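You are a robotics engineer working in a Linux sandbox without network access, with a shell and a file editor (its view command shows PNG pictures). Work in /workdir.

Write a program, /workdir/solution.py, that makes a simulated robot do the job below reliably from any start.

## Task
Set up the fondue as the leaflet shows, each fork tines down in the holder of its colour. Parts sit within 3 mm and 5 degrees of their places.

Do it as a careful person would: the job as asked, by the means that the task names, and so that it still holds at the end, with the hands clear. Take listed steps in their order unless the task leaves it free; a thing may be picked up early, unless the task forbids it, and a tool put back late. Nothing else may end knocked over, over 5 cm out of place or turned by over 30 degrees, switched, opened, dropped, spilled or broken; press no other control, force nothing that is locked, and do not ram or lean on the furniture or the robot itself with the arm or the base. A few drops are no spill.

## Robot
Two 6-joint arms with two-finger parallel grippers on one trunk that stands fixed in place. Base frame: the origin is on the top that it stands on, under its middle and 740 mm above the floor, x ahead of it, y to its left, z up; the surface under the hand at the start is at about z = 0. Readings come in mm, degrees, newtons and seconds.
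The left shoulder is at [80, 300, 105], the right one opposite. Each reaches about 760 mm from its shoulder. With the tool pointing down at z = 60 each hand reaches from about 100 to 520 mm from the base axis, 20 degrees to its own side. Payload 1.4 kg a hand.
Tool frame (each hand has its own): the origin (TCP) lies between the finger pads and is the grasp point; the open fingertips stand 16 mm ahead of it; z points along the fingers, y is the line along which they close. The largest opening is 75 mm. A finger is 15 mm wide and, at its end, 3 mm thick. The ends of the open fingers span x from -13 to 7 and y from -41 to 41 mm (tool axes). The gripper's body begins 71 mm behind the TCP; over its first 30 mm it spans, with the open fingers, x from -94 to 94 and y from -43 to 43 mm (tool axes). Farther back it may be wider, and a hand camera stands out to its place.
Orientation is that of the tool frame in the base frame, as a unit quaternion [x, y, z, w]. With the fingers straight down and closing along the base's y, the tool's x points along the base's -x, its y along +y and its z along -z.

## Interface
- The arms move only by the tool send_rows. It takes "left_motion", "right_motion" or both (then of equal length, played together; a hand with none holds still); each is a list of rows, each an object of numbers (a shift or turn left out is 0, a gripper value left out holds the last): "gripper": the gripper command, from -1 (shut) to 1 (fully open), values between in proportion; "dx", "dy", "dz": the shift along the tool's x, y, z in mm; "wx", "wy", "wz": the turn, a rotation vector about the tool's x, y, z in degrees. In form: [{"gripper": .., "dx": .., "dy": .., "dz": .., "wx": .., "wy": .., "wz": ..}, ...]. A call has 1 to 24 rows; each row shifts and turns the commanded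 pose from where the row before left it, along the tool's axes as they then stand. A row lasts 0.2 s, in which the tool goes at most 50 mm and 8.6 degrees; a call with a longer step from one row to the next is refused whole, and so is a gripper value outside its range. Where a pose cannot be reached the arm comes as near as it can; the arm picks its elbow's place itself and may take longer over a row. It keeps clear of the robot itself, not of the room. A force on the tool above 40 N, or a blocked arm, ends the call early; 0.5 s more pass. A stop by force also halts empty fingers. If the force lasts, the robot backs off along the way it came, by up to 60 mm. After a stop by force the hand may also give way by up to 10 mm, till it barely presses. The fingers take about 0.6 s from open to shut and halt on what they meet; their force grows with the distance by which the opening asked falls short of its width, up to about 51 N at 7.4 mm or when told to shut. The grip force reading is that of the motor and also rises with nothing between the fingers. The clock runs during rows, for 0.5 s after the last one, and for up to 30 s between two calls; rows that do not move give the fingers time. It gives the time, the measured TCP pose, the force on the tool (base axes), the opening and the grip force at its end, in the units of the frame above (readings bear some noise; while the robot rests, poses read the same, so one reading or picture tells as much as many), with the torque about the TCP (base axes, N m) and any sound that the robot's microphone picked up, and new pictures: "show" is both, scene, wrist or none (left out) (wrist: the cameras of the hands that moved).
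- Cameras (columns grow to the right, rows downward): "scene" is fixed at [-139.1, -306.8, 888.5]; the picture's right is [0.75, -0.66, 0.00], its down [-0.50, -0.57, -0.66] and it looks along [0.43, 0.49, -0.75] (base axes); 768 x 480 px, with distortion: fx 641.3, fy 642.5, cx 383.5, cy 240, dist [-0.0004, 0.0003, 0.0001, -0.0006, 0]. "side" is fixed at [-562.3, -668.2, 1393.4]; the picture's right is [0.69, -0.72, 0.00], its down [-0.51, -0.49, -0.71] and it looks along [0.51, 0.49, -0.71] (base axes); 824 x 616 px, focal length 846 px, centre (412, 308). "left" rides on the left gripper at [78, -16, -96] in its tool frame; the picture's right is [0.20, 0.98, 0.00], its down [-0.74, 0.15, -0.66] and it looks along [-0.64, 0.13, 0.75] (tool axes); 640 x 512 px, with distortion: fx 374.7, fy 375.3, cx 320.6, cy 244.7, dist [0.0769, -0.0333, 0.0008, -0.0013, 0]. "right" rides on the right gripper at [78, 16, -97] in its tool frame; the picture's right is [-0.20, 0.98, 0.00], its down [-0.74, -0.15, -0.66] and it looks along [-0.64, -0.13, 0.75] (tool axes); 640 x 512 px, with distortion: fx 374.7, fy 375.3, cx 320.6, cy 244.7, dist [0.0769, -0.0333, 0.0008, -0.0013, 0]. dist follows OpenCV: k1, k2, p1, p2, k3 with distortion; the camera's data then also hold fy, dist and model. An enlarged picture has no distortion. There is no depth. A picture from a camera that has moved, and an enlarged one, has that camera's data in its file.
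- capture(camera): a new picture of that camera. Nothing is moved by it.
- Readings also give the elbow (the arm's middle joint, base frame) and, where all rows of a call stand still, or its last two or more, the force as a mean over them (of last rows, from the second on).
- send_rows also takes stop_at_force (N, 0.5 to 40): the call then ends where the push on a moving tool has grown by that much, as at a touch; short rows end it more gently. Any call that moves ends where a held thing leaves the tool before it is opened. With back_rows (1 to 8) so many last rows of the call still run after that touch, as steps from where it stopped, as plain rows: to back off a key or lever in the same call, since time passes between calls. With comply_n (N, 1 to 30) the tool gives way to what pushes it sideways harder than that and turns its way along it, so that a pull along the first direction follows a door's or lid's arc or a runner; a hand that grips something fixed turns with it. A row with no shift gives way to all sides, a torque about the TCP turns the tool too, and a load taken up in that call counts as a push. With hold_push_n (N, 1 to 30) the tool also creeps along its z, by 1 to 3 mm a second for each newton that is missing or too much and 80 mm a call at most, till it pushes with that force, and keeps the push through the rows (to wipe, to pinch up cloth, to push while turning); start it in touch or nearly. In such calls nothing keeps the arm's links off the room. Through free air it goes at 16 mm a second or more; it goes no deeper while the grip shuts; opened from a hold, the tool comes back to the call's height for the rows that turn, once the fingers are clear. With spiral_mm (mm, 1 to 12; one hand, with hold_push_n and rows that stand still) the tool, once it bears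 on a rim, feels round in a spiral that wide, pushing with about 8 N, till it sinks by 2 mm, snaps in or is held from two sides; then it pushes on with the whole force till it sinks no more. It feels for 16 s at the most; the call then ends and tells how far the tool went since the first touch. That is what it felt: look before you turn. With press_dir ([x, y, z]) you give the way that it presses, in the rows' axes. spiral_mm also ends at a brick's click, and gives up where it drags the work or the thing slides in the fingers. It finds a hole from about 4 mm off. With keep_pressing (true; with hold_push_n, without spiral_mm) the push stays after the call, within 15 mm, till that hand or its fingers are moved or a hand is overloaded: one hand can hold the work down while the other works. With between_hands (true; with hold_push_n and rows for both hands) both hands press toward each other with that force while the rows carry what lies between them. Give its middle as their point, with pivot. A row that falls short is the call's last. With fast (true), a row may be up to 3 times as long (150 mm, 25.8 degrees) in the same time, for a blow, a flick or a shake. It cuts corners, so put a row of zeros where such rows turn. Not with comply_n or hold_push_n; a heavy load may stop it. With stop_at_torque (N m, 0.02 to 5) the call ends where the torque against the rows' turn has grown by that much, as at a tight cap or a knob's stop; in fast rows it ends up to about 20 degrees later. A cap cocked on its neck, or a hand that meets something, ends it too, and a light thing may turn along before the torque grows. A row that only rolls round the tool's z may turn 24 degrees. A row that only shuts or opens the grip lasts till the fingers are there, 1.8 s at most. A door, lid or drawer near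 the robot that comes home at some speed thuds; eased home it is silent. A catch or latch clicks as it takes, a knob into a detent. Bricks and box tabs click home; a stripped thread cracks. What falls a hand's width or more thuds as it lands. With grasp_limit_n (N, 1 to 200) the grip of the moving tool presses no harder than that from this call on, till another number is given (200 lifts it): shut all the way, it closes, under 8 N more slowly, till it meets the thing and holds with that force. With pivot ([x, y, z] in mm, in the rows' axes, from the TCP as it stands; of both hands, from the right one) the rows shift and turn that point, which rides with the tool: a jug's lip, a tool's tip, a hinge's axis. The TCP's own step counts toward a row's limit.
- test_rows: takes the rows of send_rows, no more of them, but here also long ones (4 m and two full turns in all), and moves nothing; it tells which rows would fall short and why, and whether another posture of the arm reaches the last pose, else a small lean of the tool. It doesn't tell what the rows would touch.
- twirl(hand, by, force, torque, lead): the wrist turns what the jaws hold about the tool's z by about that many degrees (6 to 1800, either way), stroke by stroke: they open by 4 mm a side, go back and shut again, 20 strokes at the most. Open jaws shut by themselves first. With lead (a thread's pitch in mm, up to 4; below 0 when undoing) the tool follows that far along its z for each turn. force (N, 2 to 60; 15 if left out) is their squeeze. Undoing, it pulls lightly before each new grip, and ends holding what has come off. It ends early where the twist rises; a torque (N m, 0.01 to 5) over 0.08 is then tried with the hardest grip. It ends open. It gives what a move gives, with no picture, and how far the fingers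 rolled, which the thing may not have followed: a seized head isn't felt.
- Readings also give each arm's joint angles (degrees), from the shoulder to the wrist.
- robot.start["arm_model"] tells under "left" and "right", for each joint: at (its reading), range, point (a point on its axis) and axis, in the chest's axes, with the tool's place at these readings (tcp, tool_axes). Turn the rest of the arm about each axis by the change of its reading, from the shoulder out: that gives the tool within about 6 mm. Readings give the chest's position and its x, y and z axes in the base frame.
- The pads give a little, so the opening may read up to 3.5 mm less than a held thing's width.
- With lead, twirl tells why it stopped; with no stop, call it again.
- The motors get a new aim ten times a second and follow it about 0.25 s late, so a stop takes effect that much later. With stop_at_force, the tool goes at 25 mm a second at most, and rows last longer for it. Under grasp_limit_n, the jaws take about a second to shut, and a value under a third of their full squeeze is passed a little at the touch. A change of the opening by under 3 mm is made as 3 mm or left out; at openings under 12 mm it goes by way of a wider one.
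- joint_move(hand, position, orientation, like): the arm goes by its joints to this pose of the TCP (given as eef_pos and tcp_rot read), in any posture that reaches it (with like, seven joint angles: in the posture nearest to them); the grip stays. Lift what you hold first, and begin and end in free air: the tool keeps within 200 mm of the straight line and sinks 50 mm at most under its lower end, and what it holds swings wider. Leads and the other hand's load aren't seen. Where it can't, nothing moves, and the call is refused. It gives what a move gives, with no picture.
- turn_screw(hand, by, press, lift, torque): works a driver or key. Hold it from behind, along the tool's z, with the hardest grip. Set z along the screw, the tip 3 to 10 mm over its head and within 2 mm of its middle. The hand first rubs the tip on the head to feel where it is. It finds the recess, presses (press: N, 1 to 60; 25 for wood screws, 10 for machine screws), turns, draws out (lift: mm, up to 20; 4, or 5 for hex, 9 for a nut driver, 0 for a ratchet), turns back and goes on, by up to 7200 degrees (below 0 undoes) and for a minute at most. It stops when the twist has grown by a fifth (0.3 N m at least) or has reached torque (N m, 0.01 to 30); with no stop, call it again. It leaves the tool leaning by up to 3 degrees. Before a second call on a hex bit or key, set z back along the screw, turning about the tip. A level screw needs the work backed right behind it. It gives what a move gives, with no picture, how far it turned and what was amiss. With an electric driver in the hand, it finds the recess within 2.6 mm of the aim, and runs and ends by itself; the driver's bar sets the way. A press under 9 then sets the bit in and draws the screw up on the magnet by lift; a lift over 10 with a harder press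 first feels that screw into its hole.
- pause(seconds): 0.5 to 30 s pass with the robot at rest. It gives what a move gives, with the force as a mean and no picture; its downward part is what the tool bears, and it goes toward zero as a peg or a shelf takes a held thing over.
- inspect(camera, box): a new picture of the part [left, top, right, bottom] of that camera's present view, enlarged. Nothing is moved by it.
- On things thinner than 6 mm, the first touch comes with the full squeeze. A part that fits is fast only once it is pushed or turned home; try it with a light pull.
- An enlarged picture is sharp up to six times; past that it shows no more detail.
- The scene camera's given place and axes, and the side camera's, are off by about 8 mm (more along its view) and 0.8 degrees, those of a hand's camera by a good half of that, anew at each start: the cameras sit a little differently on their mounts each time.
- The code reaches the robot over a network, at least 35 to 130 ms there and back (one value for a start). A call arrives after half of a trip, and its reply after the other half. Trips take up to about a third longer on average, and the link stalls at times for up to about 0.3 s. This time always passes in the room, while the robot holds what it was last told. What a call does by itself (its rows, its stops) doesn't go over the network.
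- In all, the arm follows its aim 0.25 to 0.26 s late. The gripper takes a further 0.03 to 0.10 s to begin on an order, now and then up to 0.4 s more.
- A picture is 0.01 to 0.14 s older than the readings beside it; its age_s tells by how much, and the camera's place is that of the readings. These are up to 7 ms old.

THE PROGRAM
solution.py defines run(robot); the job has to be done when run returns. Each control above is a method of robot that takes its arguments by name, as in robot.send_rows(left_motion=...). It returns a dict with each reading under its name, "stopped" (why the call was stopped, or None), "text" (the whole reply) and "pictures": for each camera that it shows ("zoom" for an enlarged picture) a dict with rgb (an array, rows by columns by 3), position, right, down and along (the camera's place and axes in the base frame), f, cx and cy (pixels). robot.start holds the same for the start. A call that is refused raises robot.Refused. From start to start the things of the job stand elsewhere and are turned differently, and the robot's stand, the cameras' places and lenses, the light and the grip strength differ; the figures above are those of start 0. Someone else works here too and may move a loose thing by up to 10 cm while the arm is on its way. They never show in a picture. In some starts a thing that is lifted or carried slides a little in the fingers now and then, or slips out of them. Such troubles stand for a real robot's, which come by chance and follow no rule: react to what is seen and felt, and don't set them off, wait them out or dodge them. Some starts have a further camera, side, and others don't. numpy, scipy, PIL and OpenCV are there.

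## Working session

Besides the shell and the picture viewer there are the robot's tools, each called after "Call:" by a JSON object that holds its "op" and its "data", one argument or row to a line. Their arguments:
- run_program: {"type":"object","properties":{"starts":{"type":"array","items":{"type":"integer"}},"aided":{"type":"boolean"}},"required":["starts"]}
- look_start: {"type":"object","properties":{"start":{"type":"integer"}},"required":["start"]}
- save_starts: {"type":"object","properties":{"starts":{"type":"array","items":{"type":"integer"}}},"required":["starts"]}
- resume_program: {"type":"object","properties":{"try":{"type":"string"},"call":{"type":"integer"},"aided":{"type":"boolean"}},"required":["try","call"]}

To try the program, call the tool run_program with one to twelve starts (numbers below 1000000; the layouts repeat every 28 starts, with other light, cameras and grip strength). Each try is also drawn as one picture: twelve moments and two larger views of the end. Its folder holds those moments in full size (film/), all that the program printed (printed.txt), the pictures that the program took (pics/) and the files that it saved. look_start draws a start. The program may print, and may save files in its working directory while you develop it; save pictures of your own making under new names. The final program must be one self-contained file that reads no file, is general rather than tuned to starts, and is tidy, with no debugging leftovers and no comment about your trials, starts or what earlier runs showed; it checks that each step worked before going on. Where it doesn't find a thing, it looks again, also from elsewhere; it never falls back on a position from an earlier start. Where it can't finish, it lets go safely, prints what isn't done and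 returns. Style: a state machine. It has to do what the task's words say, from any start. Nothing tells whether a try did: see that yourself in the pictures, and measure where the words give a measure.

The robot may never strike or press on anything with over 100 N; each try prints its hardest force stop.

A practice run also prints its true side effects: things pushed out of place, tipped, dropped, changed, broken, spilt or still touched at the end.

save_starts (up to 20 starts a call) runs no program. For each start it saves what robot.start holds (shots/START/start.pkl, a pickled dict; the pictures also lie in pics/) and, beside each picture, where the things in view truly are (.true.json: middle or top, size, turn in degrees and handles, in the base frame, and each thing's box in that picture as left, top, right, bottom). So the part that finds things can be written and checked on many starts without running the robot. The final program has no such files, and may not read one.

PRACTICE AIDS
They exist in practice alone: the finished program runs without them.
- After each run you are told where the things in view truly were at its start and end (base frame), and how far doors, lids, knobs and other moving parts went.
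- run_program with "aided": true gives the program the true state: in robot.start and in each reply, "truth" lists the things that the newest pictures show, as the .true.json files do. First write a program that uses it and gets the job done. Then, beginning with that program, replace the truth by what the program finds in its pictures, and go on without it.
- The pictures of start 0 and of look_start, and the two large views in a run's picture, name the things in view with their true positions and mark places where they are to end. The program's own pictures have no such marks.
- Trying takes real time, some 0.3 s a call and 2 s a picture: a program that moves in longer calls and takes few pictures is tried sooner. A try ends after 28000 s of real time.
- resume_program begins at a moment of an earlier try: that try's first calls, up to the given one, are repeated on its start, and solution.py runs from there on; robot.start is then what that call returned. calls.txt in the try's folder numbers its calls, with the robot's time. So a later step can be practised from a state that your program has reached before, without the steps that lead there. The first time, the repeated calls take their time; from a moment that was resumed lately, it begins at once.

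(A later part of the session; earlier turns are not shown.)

```bash
cd /workdir/dev/src; cat a_geom.py b_shapes.py c_belief.py
```

```text
import collections
import contextlib
import functools
import itertools

import cv2
import numpy as np
from scipy import ndimage
from scipy.sparse.csgraph import dijkstra
from scipy.spatial import ConvexHull, KDTree
from scipy.spatial.transform import Rotation

RAD = np.pi / 180
UP = np.array([0.0, 0.0, 1.0])


# ---------------------------------------------------------------- poses (4x4 matrices or stacks of them; mm, degrees)

def pose(R=np.eye(3), p=(0, 0, 0)):
    T = np.zeros((*np.broadcast_shapes(np.shape(R)[:-2], np.shape(p)[:-1]), 4, 4))
    T[..., :3, :3], T[..., :3, 3], T[..., 3, 3] = R, p, 1
    return T


def at(x, y, z):
    return pose(p=np.stack(np.broadcast_arrays(x, y, z), -1))


def up(height):
    return at(0, 0, height)


def about(axis, angle):
    angle, i, j = np.asarray(angle) * RAD, (axis + 1) % 3, (axis + 2) % 3
    T = np.zeros((*angle.shape, 4, 4))
    T[..., axis, axis] = T[..., 3, 3] = 1
    T[..., i, i] = T[..., j, j] = np.cos(angle)
    T[..., j, i], T[..., i, j] = np.sin(angle), -np.sin(angle)
    return T


def rx(angle):
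    return about(0, angle)


def ry(angle):
    return about(1, angle)


def rz(angle):
    return about(2, angle)


def turn(vector):
    return cv2.Rodrigues(np.asarray(vector, float) * RAD)[0]


def turn_of(R):
    return Rotation.from_matrix(R).as_rotvec() / RAD


def inv(T):
    R = np.swapaxes(T[..., :3, :3], -1, -2)
    return pose(R, -(R @ T[..., :3, 3:])[..., 0])


def tidy(T):
    u, _, v = np.linalg.svd(T[:3, :3])
    return pose(u @ v, T[:3, 3])


def carry(T, points):
    return np.asarray(points) @ np.swapaxes(T[..., :3, :3], -1, -2) + (T[..., None, :3, 3] if T.ndim > 2 else T[:3, 3])


def change(A, B):
    """Shift and turn (about A's origin, in the outer axes) that take pose A to pose B."""
    return np.r_[B[:3, 3] - A[:3, 3], turn_of(B[:3, :3] @ A[:3, :3].T)]


def changed(T, step):
    return pose(turn(step[3:]) @ T[:3, :3], T[:3, 3] + step[:3])


def apart(A, B, reach):
    """How far points within reach of the origin may move from pose A to pose B."""
    step = change(A, B)
    return norm(step[:3]) + reach * norm(step[3:]) * RAD


def lever(arm):
    """Takes a small shift and turn about one point to the same about a point that lies arm further."""
    M = np.eye(6)
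    M[:3, 3:] = np.cross(np.eye(3), arm).T * RAD
    return M


def both(R):
    """Turns the axes of a shift and turn."""
    return np.kron(np.eye(2), R[:3, :3])


def norm(v):
    return np.linalg.norm(v, axis=-1)


def unit(v):
    return v / np.maximum(norm(v), 1e-9)[..., None]


def angle_between(a, b):
    return np.arccos(np.clip((unit(a) * unit(b)).sum(-1), -1, 1)) / RAD


def bearing(v):
    return np.arctan2(v[..., 1], v[..., 0]) / RAD


def wrap(angle, period=360):
    return (angle + period / 2) % period - period / 2


def polar(radius, angle, z=0.0):
    return np.stack(np.broadcast_arrays(radius * np.cos(angle * RAD), radius * np.sin(angle * RAD), z), -1)


def grid(*axes):
    """All combinations of the axes' values, as one array for each axis."""
    return [values.ravel() for values in np.meshgrid(*axes, indexing="ij")]


# ---------------------------------------------------------------- shapes

def box(low, high, T=np.eye(4)):
    return carry(T, list(itertools.product(*zip(low, high))))


class Shape:
    """A thing's solids (upright tubes and convex hulls), the edges that a camera sees on it, and its colours."""

    def __init__(self, tubes=(), hulls=(), rings=(), walls=(), lines=(), marks=(), blur=0.0):
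        self.blur = blur                                        # mm by which gloss may shift an edge
        self.tubes = np.array(tubes, float).reshape(-1, 6)      # x, y, inner r, outer r, low z, high z
        self.hulls = [np.array(h, float) for h in hulls]
        self.planes = [np.unique(ConvexHull(h).equations.round(5), axis=0) for h in self.hulls]
        self.rings = list(rings)                                # x, y, r, z
        self.walls = list(walls)                                # x, y, low r, low z, high r, high z
        self.lines = [np.array(ends, float) for ends in lines]
        self.marks = [(colour, np.array(points, float).reshape(-1, 3)) for colour, points in marks]
        bounds = self.hulls + [box((x - r, y - r, a), (x + r, y + r, b)) for x, y, _, r, a, b in self.tubes]
        self.low, self.high = np.vstack(bounds).min(0), np.vstack(bounds).max(0)
        self.middle, self.radius = (self.low + self.high) / 2, norm(self.high - self.low) / 2

    def edges(self, eye, spacing):
        """Points on the edges as seen from eye, in the shape's own frame, their tangents, and the stretch of edge that each is on."""
        points, tangents, stretches, lines = [], [], [], list(self.lines)
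        for x, y, r, z in self.rings:
            angles = np.linspace(0, 360, max(8, int(2 * np.pi * r / spacing)), endpoint=False)
            points.append(polar(r, angles, z) + (x, y, 0))
            tangents.append(polar(1, angles + 90))
            stretches.append(10 * len(points) + angles // 90)
        for x, y, r0, z0, r1, z1 in self.walls:
            away, level_r = eye[:2] - (x, y), r0 + (r1 - r0) * (eye[2] - z0) / (z1 - z0)
            if norm(away) > 1.1 * abs(level_r):
                for sign in (1, -1):
                    angle = bearing(away) + sign * np.arccos(level_r / norm(away)) / RAD
                    lines.append((polar(r0, angle, z0) + (x, y, 0), polar(r1, angle, z1) + (x, y, 0)))
        for a, b in lines:
            count = max(2, int(norm(b - a) / spacing))
            points.append(a + np.outer((np.arange(count) + 0.5) / count, b - a))
            tangents.append(np.tile(unit(b - a), (count, 1)))
            stretches.append(10 * len(points) + norm(points[-1] - a) // 75)
        return np.vstack(points), np.vstack(tangents), np.hstack(stretches)

    def skin(self, spacing, growth=0.0):
        """Points all over the solids, so far apart at the origin and by growth more for each mm from it."""
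        dense = list(self.hulls)
        for x, y, inner, outer, low, high in self.tubes:
            r, z, angle = grid([outer, inner], np.r_[low, high, low:high:spacing / 2], np.arange(0, 360, 4.0))
            dense.append(polar(r, angle, z) + (x, y, 0))
        a, b = grid(np.linspace(0, 1, 17), np.linspace(0, 1, 17))
        shares = np.c_[a, b, 1 - a - b][a + b <= 1]
        shares = shares[np.argsort(shares.min(1), kind="stable")]
        dense += [(shares @ h[ConvexHull(h).simplices]).swapaxes(0, 1).reshape(-1, 3) for h in self.hulls]
        dense, kept = np.vstack(dense), []
        while len(dense):
            kept.append(dense[0])
            dense = dense[norm(dense - dense[0]) > spacing + growth * norm(dense[0])]
        return np.array(kept)

    def surface(self):
        return self.skin(min(9, self.radius / 7) if self.radius < 100 else 16)

    def hides(self, points, eye, grow):
        """Which points the solids, grown by so much, hide from eye."""
        ray = eye - points
        ray[np.abs(ray) < 1e-6] = 1e-6
        hidden = np.zeros(len(points), bool)
        if len(self.tubes):
            x, y, inner, outer, low, high = self.tubes.T[:, :, None]
            px, py = points[:, 0] - x, points[:, 1] - y
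            a = ray[:, 0] ** 2 + ray[:, 1] ** 2
            b, c = px * ray[:, 0] + py * ray[:, 1], px ** 2 + py ** 2
            root = np.sqrt(np.maximum(b * b - a * (c - (outer + grow) ** 2), 0))
            ends = (low - grow - points[:, 2]) / ray[:, 2], (high + grow - points[:, 2]) / ray[:, 2]
            t0 = np.maximum(np.maximum((-b - root) / a, np.minimum(*ends)), 0)
            t1 = np.minimum(np.minimum((-b + root) / a, np.maximum(*ends)), 1)
            widest = np.maximum(a * t0 * t0 + 2 * b * t0, a * t1 * t1 + 2 * b * t1) + c
            hidden |= ((t1 > t0) & (widest > np.maximum(inner - grow, 0) ** 2)).any(0)
        for planes in self.planes:
            slope = ray @ planes[:, :3].T
            t = (grow - points @ planes[:, :3].T - planes[:, 3]) / np.where(slope == 0, 1e-9, slope)
            hidden |= np.where(slope < 0, t, 0).max(1).clip(0) < np.where(slope >= 0, t, 1).min(1).clip(None, 1)
        return hidden

    def distance(self, points, within=45):
        """Distance of each point from the solids (below zero inside), up to within."""
        result = np.full(points.shape[:-1], float(within))
        near = ((points > self.low - within) & (points < self.high + within)).all(-1)
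        points, nearest = points[near], result[near]
        for x, y, inner, outer, low, high in self.tubes:
            r = np.hypot(points[:, 0] - x, points[:, 1] - y)
            across = np.maximum(r - outer, inner - r) if inner else r - outer
            along = np.maximum(points[:, 2] - high, low - points[:, 2])
            nearest = np.minimum(nearest, np.hypot(across.clip(0), along.clip(0)) + np.maximum(across, along).clip(None, 0))
        for planes in self.planes:
            nearest = np.minimum(nearest, (planes[:, :3] @ points.T + planes[:, 3:]).max(0))
        result[near] = nearest
        return result
# ---------------------------------------------------------------- the parts of the set (z = 0 is what each stands on)

def chain(points):
    return list(zip(points, points[1:]))


def outline(x, y, z, T=np.eye(4)):
    return chain(carry(T, [(-x, -y, z), (x, -y, z), (x, y, z), (-x, y, z), (-x, -y, z)]))


def wall(x, y, r, low, high):
    return x, y, r, low, r, high


def circle(r, z, count=12, start=0.0):
    return polar(r, start + np.arange(count) * 360 / count, z)


COLOURS = ("blue", "yellow", "green", "white")
SLATE_TOP, SOCKET_TOP, HOLDER_FLOOR, HOLDER_TOP = 14.0, 25.4, 14.5, 67.7
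SEAT = -25.0
LEG_ANGLES = (90, 210, 330)
LEGS = circle(56, 0, 3, LEG_ANGLES[0])[:, :2]
SOCKETS = LEGS + (SEAT, 0)
HOLDERS = [(82.0, y) for y in (-57.0, -19.0, 19.0, 57.0)]

SLATE = Shape(
    tubes=[(SEAT, 0, 29.5, 32.5, SLATE_TOP, 18.8), *[(x, y, 0, 8.4, SLATE_TOP, SOCKET_TOP) for x, y in SOCKETS],
           *[(x, y, 0, r, z, HOLDER_TOP) for x, y in HOLDERS for r, z in ((8.9, SLATE_TOP), (10.3, 56.7))]],
    hulls=[box((-104.5, -79.5, 0.7), (104.5, 79.5, 12.8))],
    rings=[(SEAT, 0, 30, 19.2), (SEAT, 0, 29, SLATE_TOP), (SEAT, 0, 32.8, SLATE_TOP),
           *[(x, y, 8.7, z) for x, y in SOCKETS for z in (SLATE_TOP, SOCKET_TOP)],
           *[(x, y, 10.4, z) for x, y in HOLDERS for z in (56.4, HOLDER_TOP)]],
    walls=[*[wall(x, y, 8.7, SLATE_TOP, SOCKET_TOP) for x, y in SOCKETS],
           *[wall(x, y, *sizes) for x, y in HOLDERS for sizes in ((8.9, SLATE_TOP, 56), (10.4, 57, HOLDER_TOP))]],
    lines=outline(104.85, 79.85, 12.8) + outline(104.85, 79.85, 0.5),
    marks=[("dark", np.column_stack(grid([-95, -45, -5, 45], [-70, -15, 15, 70], [SLATE_TOP]))),
           ("brass", np.vstack([circle(6.5, SOCKET_TOP, 4) + (x, y, 0) for x, y in SOCKETS])),
           ("painted", np.vstack([circle(8, HOLDER_TOP, 4) + (x, y, 0) for x, y in HOLDERS]))])

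BURNER = Shape(
    tubes=[(0, 0, 0, 27.7, 1, 22), (0, 0, 0, 24.5, 22, 31), (0, 0, 0, 23.5, 31, 32)],
    rings=[(0, 0, 27.7, 0.9), (0, 0, 28, 21.9), (0, 0, 24.5, 24), (0, 0, 24.5, 31), (0, 0, 23.5, 32), (0, 0, 11.9, 32.1)],
    walls=[wall(0, 0, 28, 2, 22)],
    marks=[("dark", circle(7, 32.1, 6)), ("plain", circle(18, 32.1))])

FLAME_RING = Shape(
    tubes=[(0, 0, 13.5, 27.6, 8, 10.8), (0, 0, 25, 27.8, 0.3, 9)],
    rings=[(0, 0, 28, 0), (0, 0, 27.8, 10.8), (0, 0, 13.4, 10.8), *[(x, y, 2.5, 10.9) for x, y, _ in circle(21, 0, 8)]],
    walls=[wall(0, 0, 27.9, 0, 9)],
    marks=[("brass", circle(21, 11.1, 8, 22.5)), ("not brass", np.vstack([circle(6, 11.1, 4), circle(38, 11.1)]))])

STAND = Shape(
    tubes=[(0, 0, 36, 61.7, 59.6, 63.7), *[(x, y, 0, 3.6, 0.9, 60) for x, y in LEGS]],
    hulls=[box((50.5, -5.5, 63.7), (59, 5.5, 70), rz(a)) for a in LEG_ANGLES],
    rings=[*[(0, 0, r, z) for r in (36, 61.7) for z in (59.5, 63.7)], *[(x, y, 3.4, 0.8) for x, y in LEGS]],
    walls=[wall(x, y, 3.7, 1, 59.5) for x, y in LEGS],
    marks=[("dark", circle(46, 64.1))])

POT = Shape(
    tubes=[*[(0, 0, 45.1 + 0.107 * (z + 7), 47.2 + 0.107 * z, max(z, 1), min(z + 7, 55.7)) for z in range(0, 56, 7)], (0, 0, 0, 45, 1, 4)],
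    hulls=[box((-14.4, 51, 42), (14.4, 69.2, 46.6), rz(a)) for a in (0, 180)],
    rings=[(0, 0, 53.75, 55.7), (0, 0, 50.8, 55.7), (0, 0, 47.8, 2.2)],
    walls=[(0, 0, 47.9, 2, 53.65, 55.7)],
    lines=[carry(rz(a) @ up(z), ends) for a in (0, 180) for z in (41.8, 46.7)
           for ends in ([(-12, 69.3, 0), (12, 69.3, 0)], *[[(x, 54, 0), (x, 67, 0)] for x in (-14.5, 14.5)])],
    marks=[("cream", circle(32, 56.1)), ("red", circle(52.2, 56.1)), ("red", np.column_stack(grid([-8, 8], [-62, 62], [48])))])

GUARD = Shape(
    tubes=[(0, 0, 31.8, 34, 14, 24), (0, 0, 45, 56, 6.9, 8.9), (0, 0, 40, 47, 9, 11.5), (0, 0, 34, 40, 11.5, 14), (0, 0, 47, 49, 0.5, 7)],
    rings=[(0, 0, 56, 6.8), (0, 0, 56, 8.9), (0, 0, 34, 16), (0, 0, 33.9, 24), (0, 0, 31.9, 24), (0, 0, 31.8, 14)],
    walls=[wall(0, 0, 34, 16, 24)],
    marks=[("plain", circle(46, 12.5))])

LID = Shape(
    tubes=[(0, 0, 0, 35.8, 5.2, 8.3), (0, 0, 0, 18, 8, 11.1), (0, 0, 0, 4.8, 11, 19.5), (0, 0, 0, 10.6, 19.3, 27.8), (0, 0, 0, 30, 0.5, 5.5)],
    rings=[(0, 0, 35.8, 5.1), (0, 0, 35.9, 8.2), (0, 0, 10.8, 19.3), (0, 0, 10.5, 28)],
    walls=[wall(0, 0, 10.8, 19.3, 27.6), wall(0, 0, 4.8, 12.6, 19.3)],
    marks=[("red", circle(27, 10)), ("dark", circle(5, 28.5, 4))])


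def fork_shape(colour):
    """A fork stands on its tines."""
    return Shape(
        tubes=[(0, 0, 0, 5.8, 98, 155), (0, 0, 0, 1.6, 2, 98)],
        rings=[(0, 0, 5.9, 98.4), (0, 0, 5, 156.3)],
        walls=[wall(0, 0, 6, 99, 154), wall(0, 0, 1.7, 23, 94), (0, 0, 3, 94, 5.7, 98)],
        marks=[(colour, np.column_stack(grid([0], [0], np.linspace(103, 151, 6)))),
               ("not " + colour, np.column_stack(grid([-15, 15], [0], [80, 110, 125, 140, 170])))],
        blur=0.45)


# ---------------------------------------------------------------- the robot

@functools.cache
def fingers(gap):
    hulls, lines = [], []
    for side in (1, -1):
        def spots(*points):
            return np.array([(x, side * (gap / 2 + y), z) for x, y, z in points])
        hulls += [spots(*[(x, y, 16) for x in (7, -5) for y in (0, 2.5)], (7, 0, -11), (7, 7.3, -11), (-29, 0, -11), (-29, 4, -11)),
                  spots((7, 0, -11), (7, 7.3, -11), (-29, 0, -11), (-29, 4, -11), (-50, 1, -35), (-50, 9, -35),
                        *[(x, y, z) for x in (7, -72) for y, z in ((2, -48), (23.5, -50), (2, -66), (23.5, -66))])]
        lines += [spots((7, 2.58, 15), (7, 6.8, -8.6)), spots((7, 8.1, -13.2), (6.8, 23.6, -50)), spots((6.5, 0.5, 16), (6.5, 2, 16))]
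        if gap > 60:
            lines += [spots((-5.8, -0.4, 14), (-41.4, 1.6, -25)), spots((5, 0, 16), (-3, 0, 16))]
    return Shape(hulls=hulls, lines=lines)


def camera_housing(side):
    return Shape(hulls=[box((55, -16 * side - 24, -135), (104, -16 * side + 24, -80)), box((0, -30, -150), (60, 30, -105))])


PALM = Shape(hulls=[box((-94, -43, -100), (7, 43, -66)), box((-94, -55, -66), (-70, 55, -48))])
LINKS = [Shape([(0, 0, 0, 50, -105, 45)]), Shape([(0, 0, 0, 45, -35, 300)]), Shape([(-50, 0, 0, 48, -35, 70), (-60, 0, 0, 38, 70, 280)]),
         Shape([(0, 0, 0, 48, -35, 105)]), Shape([(0, 0, 0, 40, -30, 70)])]
MAST = Shape([(0, 0, 0, 50, 0, 80), (0, 0, 0, 30, 80, 900)])
# ---------------------------------------------------------------- what is believed: a tree of frames and a Kalman filter

class Frame:
    """A pose within a parent frame, with the shape that stands there, if any."""

    def __init__(self, T=np.eye(4), parent=None, shape=None, grow=-0.25):
        self.T, self.parent, self.shape, self.grow = np.array(T), parent, shape, grow
        self.slots = np.zeros(0, int)

    @property
    def world(self):
        return self.T if self.parent is None else self.parent.world @ self.T

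    def lineage(self):
        return [self] + (self.parent.lineage() if self.parent else [])

    def slopes(self):
        """How each of the frame's unknowns shifts and turns it, in its parent's axes."""
        return np.eye(6)

    def correct(self, step):
        self.T = changed(self.T, step)


class Belief:
    """The joint covariance of the errors of all frames that are not known exactly."""

    MODEL_ERROR = np.array([0.15, 0.15, 0.15, 0.12, 0.12, 0.12])

    def __init__(self):
        self.frames, self.cov = [], np.zeros((0, 0))

    def add(self, frame, sigmas):
        frame.slots = len(self.cov) + np.arange(len(sigmas))
        self.frames.append(frame)
        self.cov = np.pad(self.cov, (0, len(sigmas)))
        self.loosen(frame.slots, sigmas)
        return frame

    def loosen(self, slots, doubt, keep=1.0):
        """Keeps this share of the errors in these slots and adds new ones (sigmas or a covariance)."""
        self.cov[slots] *= np.reshape(keep, (-1, 1))
        self.cov[:, slots] *= keep
        self.cov[np.ix_(slots, slots)] += doubt if np.ndim(doubt) == 2 else np.diag(np.square(doubt))

    def link(self, thing, base):
        """How the unknowns shift and turn a thing against a base frame, in the room's axes."""
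        H, origin = np.zeros((6, len(self.cov))), thing.world[:3, 3]
        for sign, end in ((1, thing), (-1, base)):
            for frame in end.lineage() if end else []:
                if len(frame.slots):
                    axes = both(frame.parent.world) if frame.parent else np.eye(6)
                    H[:, frame.slots] += sign * lever(origin - frame.world[:3, 3]) @ axes @ frame.slopes()
        return H

    def doubt(self, thing, base=None):
        H = self.link(thing, base)
        return H @ self.cov @ H.T

    def hand_over(self, thing, parent):
        """Makes a thing ride on another frame."""
        back = inv(parent.world) if parent else np.eye(4)
        H = both(back) @ self.link(thing, parent)
        self.cov[thing.slots] = H @ self.cov
        self.cov[:, thing.slots] = self.cov @ H.T
        thing.T, thing.parent = back @ thing.world, parent

    def measure(self, H, information, pull):
        gain = self.cov @ H.T @ np.linalg.inv(np.eye(6) + information @ H @ self.cov @ H.T)
        self.cov = self.cov - gain @ information @ H @ self.cov
        self.cov = (self.cov + self.cov.T) / 2
        step = gain @ pull
        for frame in self.frames:
            frame.correct(step[frame.slots])

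    def learn(self, fit):
        size = np.repeat([norm(fit.step[:3]), norm(fit.step[3:])], 3)
        damping = np.linalg.inv(np.eye(6) + fit.information @ np.diag(self.MODEL_ERROR ** 2 + (0.03 * size) ** 2))
        self.measure(self.link(fit.thing, fit.view), damping @ fit.information, damping @ (fit.information + fit.firmness) @ fit.step)

    def level(self, thing, base, height):
        """Takes it as given that a thing stands upright at this height."""
        information = np.diag([0, 0, 10, 25, 25, 0])
        T = thing.world
        self.measure(self.link(thing, base), information, information @ np.r_[0, 0, height - T[2, 3], np.cross(T[:3, 2], UP) / RAD])
```

```bash
cd /workdir/dev/src; cat d_see.py e_find.py g_things.py
```

```text
# ---------------------------------------------------------------- pictures, and fitting shapes to their edges

def camera_pose(picture):
    return tidy(pose(np.c_[picture["right"], picture["down"], picture["along"]], picture["position"]))


def in_sight(points, eye, things):
    """Which points none of these things hides from eye."""
    seen = np.ones(len(points), bool)
    for thing in things:
        T = thing.world
        rays, middle = points[seen] - eye, carry(T, thing.shape.middle) - eye
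        share = np.clip(rays @ middle / (rays * rays).sum(1), 0, 1)
        passing = norm(rays * share[:, None] - middle) < thing.shape.radius + 5
        if passing.any():
            passing[passing] = thing.shape.hides(carry(inv(T), rays[passing] + eye), carry(inv(T), eye), thing.grow)
            seen[seen] = ~passing
    return seen


class View(Frame):
    """A picture, taken by a camera's frame among the robot's parts that block its sight."""

    FINEST = 3.0            # pixels for each mm, beyond which enlarging shows more than the shapes hold

    def __init__(self, picture, camera, blockers):
        super().__init__(parent=camera)
        eye = self.world[:3, 3]
        self.blockers = [b for b in blockers if b.shape.distance(carry(inv(b.world), [eye]))[0] > 5]
        self.rgb = picture["rgb"]
        self.f = np.array([picture["f"], picture.get("fy", picture["f"])])
        self.centre = np.array([picture["cx"], picture["cy"]]) - 0.5
        self.dist = picture.get("dist", np.zeros(5))
        self.size = np.array(self.rgb.shape[1::-1])

    def levels(self):
        levels = [cv2.GaussianBlur(np.sqrt(self.rgb.astype(np.float32) + 4) * 16, (0, 0), 0.7)]
        for _ in range(3):
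            levels.append(cv2.pyrDown(levels[-1]))
        return levels

    def narrow(self, points):
        """Narrows the view to the part that shows these points, if that is small enough to be worth it, and gives that part."""
        pixels, depth = self.project(points[self.sees(points)])
        if len(pixels) < 5:
            return None
        fineness = self.f[0] / np.median(depth)
        share = max(*(np.ptp(pixels, axis=0) + 24 * fineness) / self.size, fineness / self.FINEST, 1 / 6)
        if share > 0.75:
            return None
        corner = ((pixels.min(0) + pixels.max(0) - share * self.size) / 2).clip(0, (1 - share) * self.size)
        self.f, self.centre = self.f / share, (self.centre - corner) / share
        return np.r_[corner, corner + share * self.size].astype(int).tolist()

    def project(self, points):
        """Pixels and depths of points in the room."""
        local = carry(inv(self.world), points)
        depth = local[..., 2]
        a, b = (np.clip(local[..., i] / np.maximum(depth, 1), -1.2, 1.2) for i in (0, 1))
        k1, k2, p1, p2, _ = self.dist
        r = a * a + b * b
        gain = 1 + k1 * r + k2 * r * r
        bent = np.stack([a * gain + 2 * p1 * a * b + p2 * (r + 2 * a * a), b * gain + 2 * p2 * a * b + p1 * (r + 2 * b * b)], -1)
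        return bent * self.f + self.centre, depth

    def sees(self, points, things=()):
        """Which points lie in the picture, hidden neither by the robot nor by these things."""
        pixels, depth = self.project(points)
        seen = (depth > 20) & (pixels > 3).all(-1) & (pixels < self.size - 4).all(-1)
        seen[seen] = in_sight(points[seen], self.world[:3, 3], [*self.blockers, *things])
        return seen

    def shows(self, thing, others):
        """The share of a thing's edges that lies in the picture with nothing else before it."""
        points = thing.shape.edges(carry(inv(thing.world), self.world[:3, 3]), 4)[0]
        return self.sees(carry(thing.world, points), others).mean()

    def sample(self, pixels, level=0):
        flat = (pixels.reshape(-1, pixels.shape[-2], 2) / 2 ** level).astype(np.float32)
        values = cv2.remap(self.levels[level], flat, None, cv2.INTER_LINEAR, borderMode=cv2.BORDER_REPLICATE)
        return values.reshape(*pixels.shape[:-1], 3)

    def colours(self, points, things=()):
        """The colours of those of the points that can be seen."""
        points = points[self.sees(points, things)]
        return self.sample(self.project(points)[0][None])[0] if len(points) else np.zeros((0, 3))


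class Trace:
    """The visible edge points of a thing in a view."""

    POINT_SHARE = 0.2       # neighbouring edge points err alike, so each counts for only so much
    BLUR = 0.8              # pixels by which a point may lie off its edge
    STRETCH_ERROR = 0.2     # mm and pixels by which a stretch of edge may be off as a whole

    def __init__(self, view, thing, others, spacing=6):
        T, eye = thing.world, view.world[:3, 3]
        scale = norm(carry(T, thing.shape.middle) - eye) / view.f[0]
        points, tangents, stretches = thing.shape.edges(carry(inv(T), eye), max(spacing * scale, 1.0))
        points, tangents = carry(T, points), tangents @ T[:3, :3].T
        keep = view.sees(points, others) & (np.abs((unit(points - eye) * tangents).sum(1)) < 0.985)
        self.view, self.points, self.stretches = view, points[keep], stretches[keep]
        self.blur = np.hypot(self.BLUR, thing.shape.blur / scale)
        self.pixels, self.depths = view.project(self.points)
        self.along = unit(view.project(self.points + 0.1 * tangents[keep])[0] - self.pixels)
        self.normal = self.along[:, ::-1] * (1, -1)
        pull = ((view.project(self.points + 0.1 * np.eye(3)[:, None])[0] - self.pixels) * self.normal).sum(2).T / 0.1
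        self.slopes = np.c_[pull, np.cross(self.points - T[:3, 3], pull) * RAD]     # pixels for each mm and degree

    def search(self, reach, count=5):
        """Offsets and strengths of the clearest picture edges within reach across each point."""
        level = int(np.clip(np.ceil(np.log2(reach / 20)), 0, 3))
        step = 2 ** level
        across = np.arange(-int(reach / step) - 2, int(reach / step) + 3) * step
        along = np.array([-2.5, -1.25, 0, 1.25, 2.5]) * min(step, 2)
        spots = (self.pixels[:, None, None] + along[:, None, None] * self.along[:, None, None]
                 + across[:, None] * self.normal[:, None, None])
        values = self.view.sample(spots, level)
        rise = norm(((values[:, :, 2:] - values[:, :, :-2]) / 2).mean(1))
        sideways = norm(values[:, -1, 1:-1] - values[:, 0, 1:-1]) / (along[-1] - along[0]) * step
        left, mid, right = rise[:, :-2], rise[:, 1:-1], rise[:, 2:]
        peak = (mid > left) & (mid >= right) & (sideways[:, 1:-1] < 0.7 * mid)
        offset = across[2:-2] + step * 0.5 * (right - left) / np.maximum(2 * mid - left - right, 1e-6)
        above = np.maximum(mid - np.clip(2.2 * np.percentile(rise, 25), 1.0, 4.0), 0)
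        strength = peak * above / (above + 4)
        best = np.argsort(-strength, 1)[:, :count]
        return np.take_along_axis(offset, best, 1), np.take_along_axis(strength, best, 1), step

    def evidence(self, weights, pulls):
        """The information about the thing's pose, and the pull on it, from those of its points."""
        J, members = self.slopes, self.stretches == np.unique(self.stretches)[:, None]
        slack = members @ (1 + (self.view.f[0] / self.depths) ** 2) / members.sum(1) * self.STRETCH_ERROR ** 2
        sums = members @ (J * weights[:, None])
        absorbed = sums.T / (members @ weights + 1 / slack)
        return (J.T * weights) @ J - absorbed @ sums, pulls @ J - absorbed @ (members @ pulls)

    def promise(self):
        """The information that a picture may be expected to give."""
        weights = np.full(len(self.points), 0.6 * self.POINT_SHARE / self.blur ** 2)
        return self.evidence(weights, 0 * weights)[0]


class Fit:
    """The step (with a prior covariance, sought over spread) that lays a thing's edges on those in a view."""

    STRAY = 0.08            # the weight of the chance that a point has no edge in the picture

    def __init__(self, view, thing, others, prior, spread=None, starts=24):
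        self.view, self.thing, self.others = view, thing, others
        self.firmness, self.information = np.linalg.inv(prior + 1e-6 * np.eye(6)), np.zeros((6, 6))
        self.step, self.share, self.count, self.gain = np.zeros(6), 0.0, 0, 0.0
        spread = prior if spread is None else np.linalg.inv(self.firmness + np.diag(np.power(spread, -2.0)))
        for _ in range(6):
            reach = self.improve(spread, starts)
            if reach <= 5:
                break
            spread, starts = spread / 9 + (reach > 12) * self.cov * 8 / 9, max(1, starts // 3)
        if reach:
            self.improve(self.cov, 1)

    @property
    def cov(self):
        return np.linalg.inv(self.firmness + self.information)

    @property
    def placed(self):
        return Frame(changed(self.thing.world, self.step), shape=self.thing.shape)

    def improve(self, spread, starts):
        placed = self.placed
        trace = Trace(self.view, placed, [placed, *self.others])
        self.count = len(trace.points)
        if self.count < 8:
            self.share = 0.0
            return 0
        J = trace.slopes
        reach = np.clip(2.5 * np.percentile(np.sqrt(((J @ spread) * J).sum(1)), 80), 4, 150)
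        offsets, strengths, fine = trace.search(reach)
        steps = np.random.default_rng(0).normal(size=(starts, 6)) @ np.linalg.cholesky(spread + 1e-9 * np.eye(6)).T
        steps[0] = 0
        squares = (J[:, :, None] * J[:, None, :]).reshape(len(J), -1)
        for width in np.r_[np.geomspace(max(reach / 4, fine), trace.blur * fine, 8), [trace.blur * fine] * 3]:
            miss = (offsets - (steps @ J.T)[:, :, None]) / width
            match = strengths * np.exp(-0.5 * np.minimum(miss * miss, 60))
            total = match.sum(2) + self.STRAY
            weight = trace.POINT_SHARE * match / total[:, :, None] / width ** 2
            information = (weight.sum(2) @ squares).reshape(starts, 6, 6)
            pull = (weight * offsets).sum(2) @ J - self.firmness @ self.step
            steps = np.linalg.solve(information + self.firmness, pull[:, :, None])[:, :, 0]
        moved = steps + self.step
        gain = trace.POINT_SHARE * np.log(total / self.STRAY).sum(1) - 0.5 * ((moved @ self.firmness) * moved).sum(1)
        best = gain.argmax()
        self.gain, self.share = gain[best], (total[best] > 2 * self.STRAY).mean()
        self.information, pull = trace.evidence(weight[best].sum(1), (weight[best] * offsets).sum(1))
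        self.step = change(self.thing.world, changed(placed.world, self.cov @ (pull - self.firmness @ self.step)))
        return reach
# ---------------------------------------------------------------- finding a thing anywhere on the table

# Each colour's ranges of brightness, of red over green and of green over blue, as logarithms against the table's own.
TINTS = {"dark": ((-9, -0.35), (-0.2, 0.22), (-0.2, 0.22)), "plain": ((-9, 9), (-0.2, 0.22), (-0.25, 0.25)),
         "white": ((0.08, 9), (-0.15, 0.15), (-0.15, 0.15)), "cream": ((-0.6, 9), (0, 0.22), (0.02, 0.32)),
         "red": ((-9, 9), (0.25, 9), (-0.15, 0.4)), "brass": ((-9, 9), (0, 0.5), (0.35, 9)),
         "yellow": ((-0.45, 9), (-0.15, 0.35), (0.4, 9)), "green": ((-9, 9), (-9, -0.25), (0.15, 9)),
         "blue": ((-9, 9), (-9, 0), (-9, -0.28)), "table": ((-0.42, 0.22), (-0.1, 0.1), (-0.13, 0.13))}
TABLE_STEP, TABLE_SIZE = 20.0, (34, 62)
TABLE = np.column_stack(grid(*map(np.arange, TABLE_SIZE), [0])) * TABLE_STEP + (40, -440, 0)
CELL = 3.0


def has_colour(values, table, colour):
    if colour == "painted":
        return np.any([has_colour(values, table, each) for each in COLOURS], 0)
    if colour.startswith("not "):
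        return ~has_colour(values, table, colour[4:])
    ratios = (values / table) ** 2
    tint = np.log(np.stack([ratios.mean(-1), ratios[..., 0] / ratios[..., 1], ratios[..., 1] / ratios[..., 2]], -1))
    low, high = np.transpose(TINTS[colour])
    return ((tint > low) & (tint < high)).all(-1)


def looks_right(view, table, fit):
    """Whether a fit has edges enough to speak for itself, or else each visible group of marks has its colour; the first has to show."""
    groups = [has_colour(view.colours(carry(fit.placed.world, points), fit.others), table, colour) for colour, points in fit.thing.shape.marks]
    return fit.count > 200 and fit.share > 0.85 or len(groups[0]) >= 3 and all(group.mean() >= 0.5 for group in groups if len(group) >= 3)


def likely_poses(view, table, thing, lying, others, count=3):
    """The shifts and turns of a lying pose with which a thing best matches a view's colours and the run of its edges."""
    eye = view.world[:3, 3]
    spots = TABLE[view.sees(TABLE) & (norm(TABLE - eye) < 1.9 * view.f[0])]
    if len(spots) < 4:
        return []
    turns = rz(thing.table_turns) @ lying
    above = carry(inv(lying), 1000 * UP)
    edges, tangents, _ = thing.shape.edges(above, thing.shape.radius / 7)
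    shown = ~thing.shape.hides(edges, above, -0.25) & (np.abs(tangents @ unit(above)) < 0.2)
    edges, tangents = carry(turns, edges[shown]), tangents[shown] @ turns[:, :3, :3].swapaxes(1, 2)
    margin = int(norm(edges[0, :, :2]).max() / CELL) + 6
    xs, ys = (np.arange(low - margin * CELL, high + (margin + 1) * CELL, CELL) for low, high in zip(spots.min(0), spots.max(0)[:2]))
    level = int(np.clip(np.log2(CELL * view.f[0] / np.median(norm(spots - eye))), 0, 2))

    @functools.cache
    def layer(z):
        """The picture laid flat at a height, and where it shows that height."""
        points = np.stack(np.broadcast_arrays(xs[:, None], ys, z), -1)
        few = points[1::3, 1::3]
        seen = view.sees(few.reshape(-1, 3), others).reshape(few.shape[:2]).astype(np.float32)
        return view.sample(view.project(points)[0], level), cv2.resize(seen, (len(ys), len(xs)))

    colours = np.zeros((len(turns), len(xs) - 2 * margin, len(ys) - 2 * margin), np.float32)
    for colour, points in thing.shape.marks:
        points = carry(turns, points)
        values, seen = layer(round(points[0, :, 2].mean()))
        match = cv2.dilate(has_colour(values, table, colour).astype(np.float32), np.ones((3, 3))) * seen + 0.45 * (1 - seen)
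        match /= points.shape[1] * len(thing.shape.marks)
        for total, cells in zip(colours, np.rint(points[..., :2] / CELL).astype(int) + margin):
            for i, j in cells:
                total += match[i:i + total.shape[0], j:j + total.shape[1]]
    kept = np.flatnonzero(colours > 0.55)
    kept = kept[np.argsort(-colours.flat[kept])[:50000]]
    k, i, j = np.unravel_index(kept, colours.shape)
    score = colours.flat[kept]

    heights = 4 * np.rint(edges[0, :, 2] / 4)
    cells = np.rint(edges[..., :2] / CELL).astype(int) + margin
    for z in np.unique(heights) if len(kept) else ():
        values, seen = layer(z)
        slope = cv2.Sobel(values, -1, 0, 1) + 1j * cv2.Sobel(values, -1, 1, 0)
        run = seen * (slope ** 2).sum(2) / ((np.abs(slope) ** 2).sum(2) + 60 ** 2)
        for n in np.flatnonzero(heights == z):
            across = (tangents[:, n, 1] + 1j * tangents[:, n, 0]) ** 2
            score += (run[i + cells[k, n, 0], j + cells[k, n, 1]] * across[k]).real / len(heights)

    poses, found = at(xs[i + margin], ys[j + margin], 0) @ turns[k], []
    while len(score) and score.max() > 0.98 and len(found) < count:
        found.append(poses[score.argmax()])
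        score[(norm(poses[:, :2, 3] - found[-1][:2, 3]) < 15) & (angle_between(poses[:, :3, 0], found[-1][:3, 0]) < 90)] = 0
    return found
# ---------------------------------------------------------------- the things, their seats and the ways to hold them

# A grip is the tool's pose in the thing's frame. The fingers come and go along out, and overlap the thing by depth.
Grip = collections.namedtuple("Grip", "pose out depth width opening cost kind")
ROUND = 15          # the steps in which turns about a thing's own axis are tried
TURNS = np.arange(0, 360, ROUND)


def pinch(floor, tilt, contact=0):
    """The tool over a pinch along y: its fingertips reach down to floor and are centred so far above that."""
    return at(-contact * np.tan((21 - tilt) * RAD), 0, floor + 6 * abs(np.sin(tilt * RAD))) @ ry(180 - tilt) @ at(-1, 0, -16)


def upright_grips(shape, width, opening, floor, contact=0, offset=0, lean=0):
    """Grips from above, across the thing's middle or else on its wall, which lies offset from that and may lean."""
    return [Grip(rz(yaw) @ at(0, side * offset, floor) @ rx(-side * lean) @ pinch(0, tilt, contact), UP,
                 shape.high[2] - floor, width, opening, 0.06 * abs(tilt - 12) * (2 if offset else 1), "top")
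            for tilt in range(-10, 51, 10) for side in ((1, -1) if offset else (1,)) for yaw in TURNS]


def fork_grips():
    """Grips across the foot of a lying fork's handle (whose y points up), and along the handle from its end."""
    across = [Grip(up(104) @ rz(spin) @ rx(-90) @ rz(flip) @ pinch(-4.5, tilt), np.array([0, 1, 0]), 11, 12, 28,
                   0.04 * (abs(tilt) + abs(spin)), "offer" if flip * (tilt - 10) < 0 else "across")
              for flip in (90, -90) for tilt in (-15, 0, 15, 30) for spin in (-20, -10, 0, 10, 20)]
    along = [Grip(rz(yaw) @ pinch(122, tilt), UP, 35, 12, 34, 0.3 * (tilt - 12), "take") for tilt in (12, 16, 20, 26) for yaw in TURNS]
    return across + along


class Thing(Frame):
    """A part of the set. It looks the same again after a turn by period about its own axis."""

    at_rest = on_table = resting = np.eye(4)            # its poses where it is found, on the bare table and in its seat
    sure = 0.6                                          # mm; the doubt that is borne about it against its support
    near = 4.0                                          # mm; how near to its place it has to stand before the fingers open
    allowed = 0.8                                       # the share of the tolerances that it may use up when just seated
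    FOUND = np.array([30, 30, 0.3, 0.2, 0.2, 20])       # the doubt about a pose that comes from a search
    FALLEN = np.array([30, 30, 12, 8, 8, 20])

    def __init__(self, name, shape, period, weight=0.0, grips=(), support=None, offset=None, depth=0.0):
        """Its seat lies at offset on its support, and it sinks into that by depth."""
        super().__init__(shape=shape)
        self.name, self.period, self.weight, self.grips = name, period, weight, grips
        self.support, self.offset, self.depth = support, offset, depth
        self.known, self.missing, self.fallen, self.placed = False, True, False, False
        self.origin, self.ferried = None, 0         # where it was last picked up, and how often it was set down on the way
        self.table_turns = np.arange(0, period, 4) if period > ROUND else np.zeros(1)

    @property
    def place(self):
        """Where it belongs on the slate."""
        return self.support.place + self.offset if self.support else np.zeros(3)

    def correct(self, step):
        if self.period == ROUND:
            axis = self.T[:3, 2]
            step = np.r_[step[:3], step[3:] - axis * (axis @ step[3:])]
        super().correct(step)


class Fork(Thing):
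    at_rest = up(17) @ rx(87) @ up(-120)
    on_table = up(6) @ rx(88) @ up(-120)
    resting = at(0, 2, 0) @ rx(-1.5)        # it leans least if its tines stand at the side to which it leans
    sure, allowed = 1.1, 0.94
    SPINE, BERTH = np.outer(np.arange(55, 160, 11), UP), 10     # the axis above a holder, and the mm that hands keep from it
    FOUND = np.array([30, 30, 4, 1.5, 1.5, 20])

    def __init__(self, colour, slate):
        super().__init__(colour + " fork", fork_shape(colour), ROUND, 0.2, fork_grips(), slate, None, HOLDER_TOP - HOLDER_FLOOR)
        self.table_turns = np.arange(0, 360, 4)

    def correct(self, step):
        super().correct(step)
        if self.parent is None:
            self.face(UP)

    def face(self, direction):
        """Turns the frame about the fork's axis till its y is nearest to a direction in the parent's axes."""
        self.T = self.T @ rz(bearing(direction @ self.T[:3, :3]) - 90)


def fondue_set():
    """The slate, the stack in the leaflet's order, and the forks."""
    slate = Thing("slate", SLATE, 360)
    burner = Thing("burner", BURNER, ROUND, 1.5, upright_grips(BURNER, 56, 75, 9), slate, (SEAT, 0, SLATE_TOP), 6)
    ring = Thing("flame ring", FLAME_RING, 45, 0.5, upright_grips(FLAME_RING, 56, 75, 2.5), burner, (0, 0, 22.9), 8)
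    stand = Thing("stand", STAND, 120, 2.8, upright_grips(STAND, 26, 46, 52, 10, 49), slate, (SEAT, 0, SLATE_TOP), 12)
    pot = Thing("pot", POT, 180, 4, upright_grips(POT, 5, 26, 36, 19, 49.9, 6.4), stand, (0, 0, 64), 7)
    guard = Thing("splash guard", GUARD, ROUND, 1.3, upright_grips(GUARD, 68, 75, 17), pot, (0, 0, 49), 7)
    lid = Thing("lid", LID, ROUND, 0.7, upright_grips(LID, 22, 44, 14), guard, (0, 0, 18.7), 6)
    pot.near, pot.allowed, lid.near = 1.1, 0.6, 1.5         # these two have play in their seats
    return slate, [burner, ring, stand, pot, guard, lid], [Fork(colour, slate) for colour in COLOURS]
```

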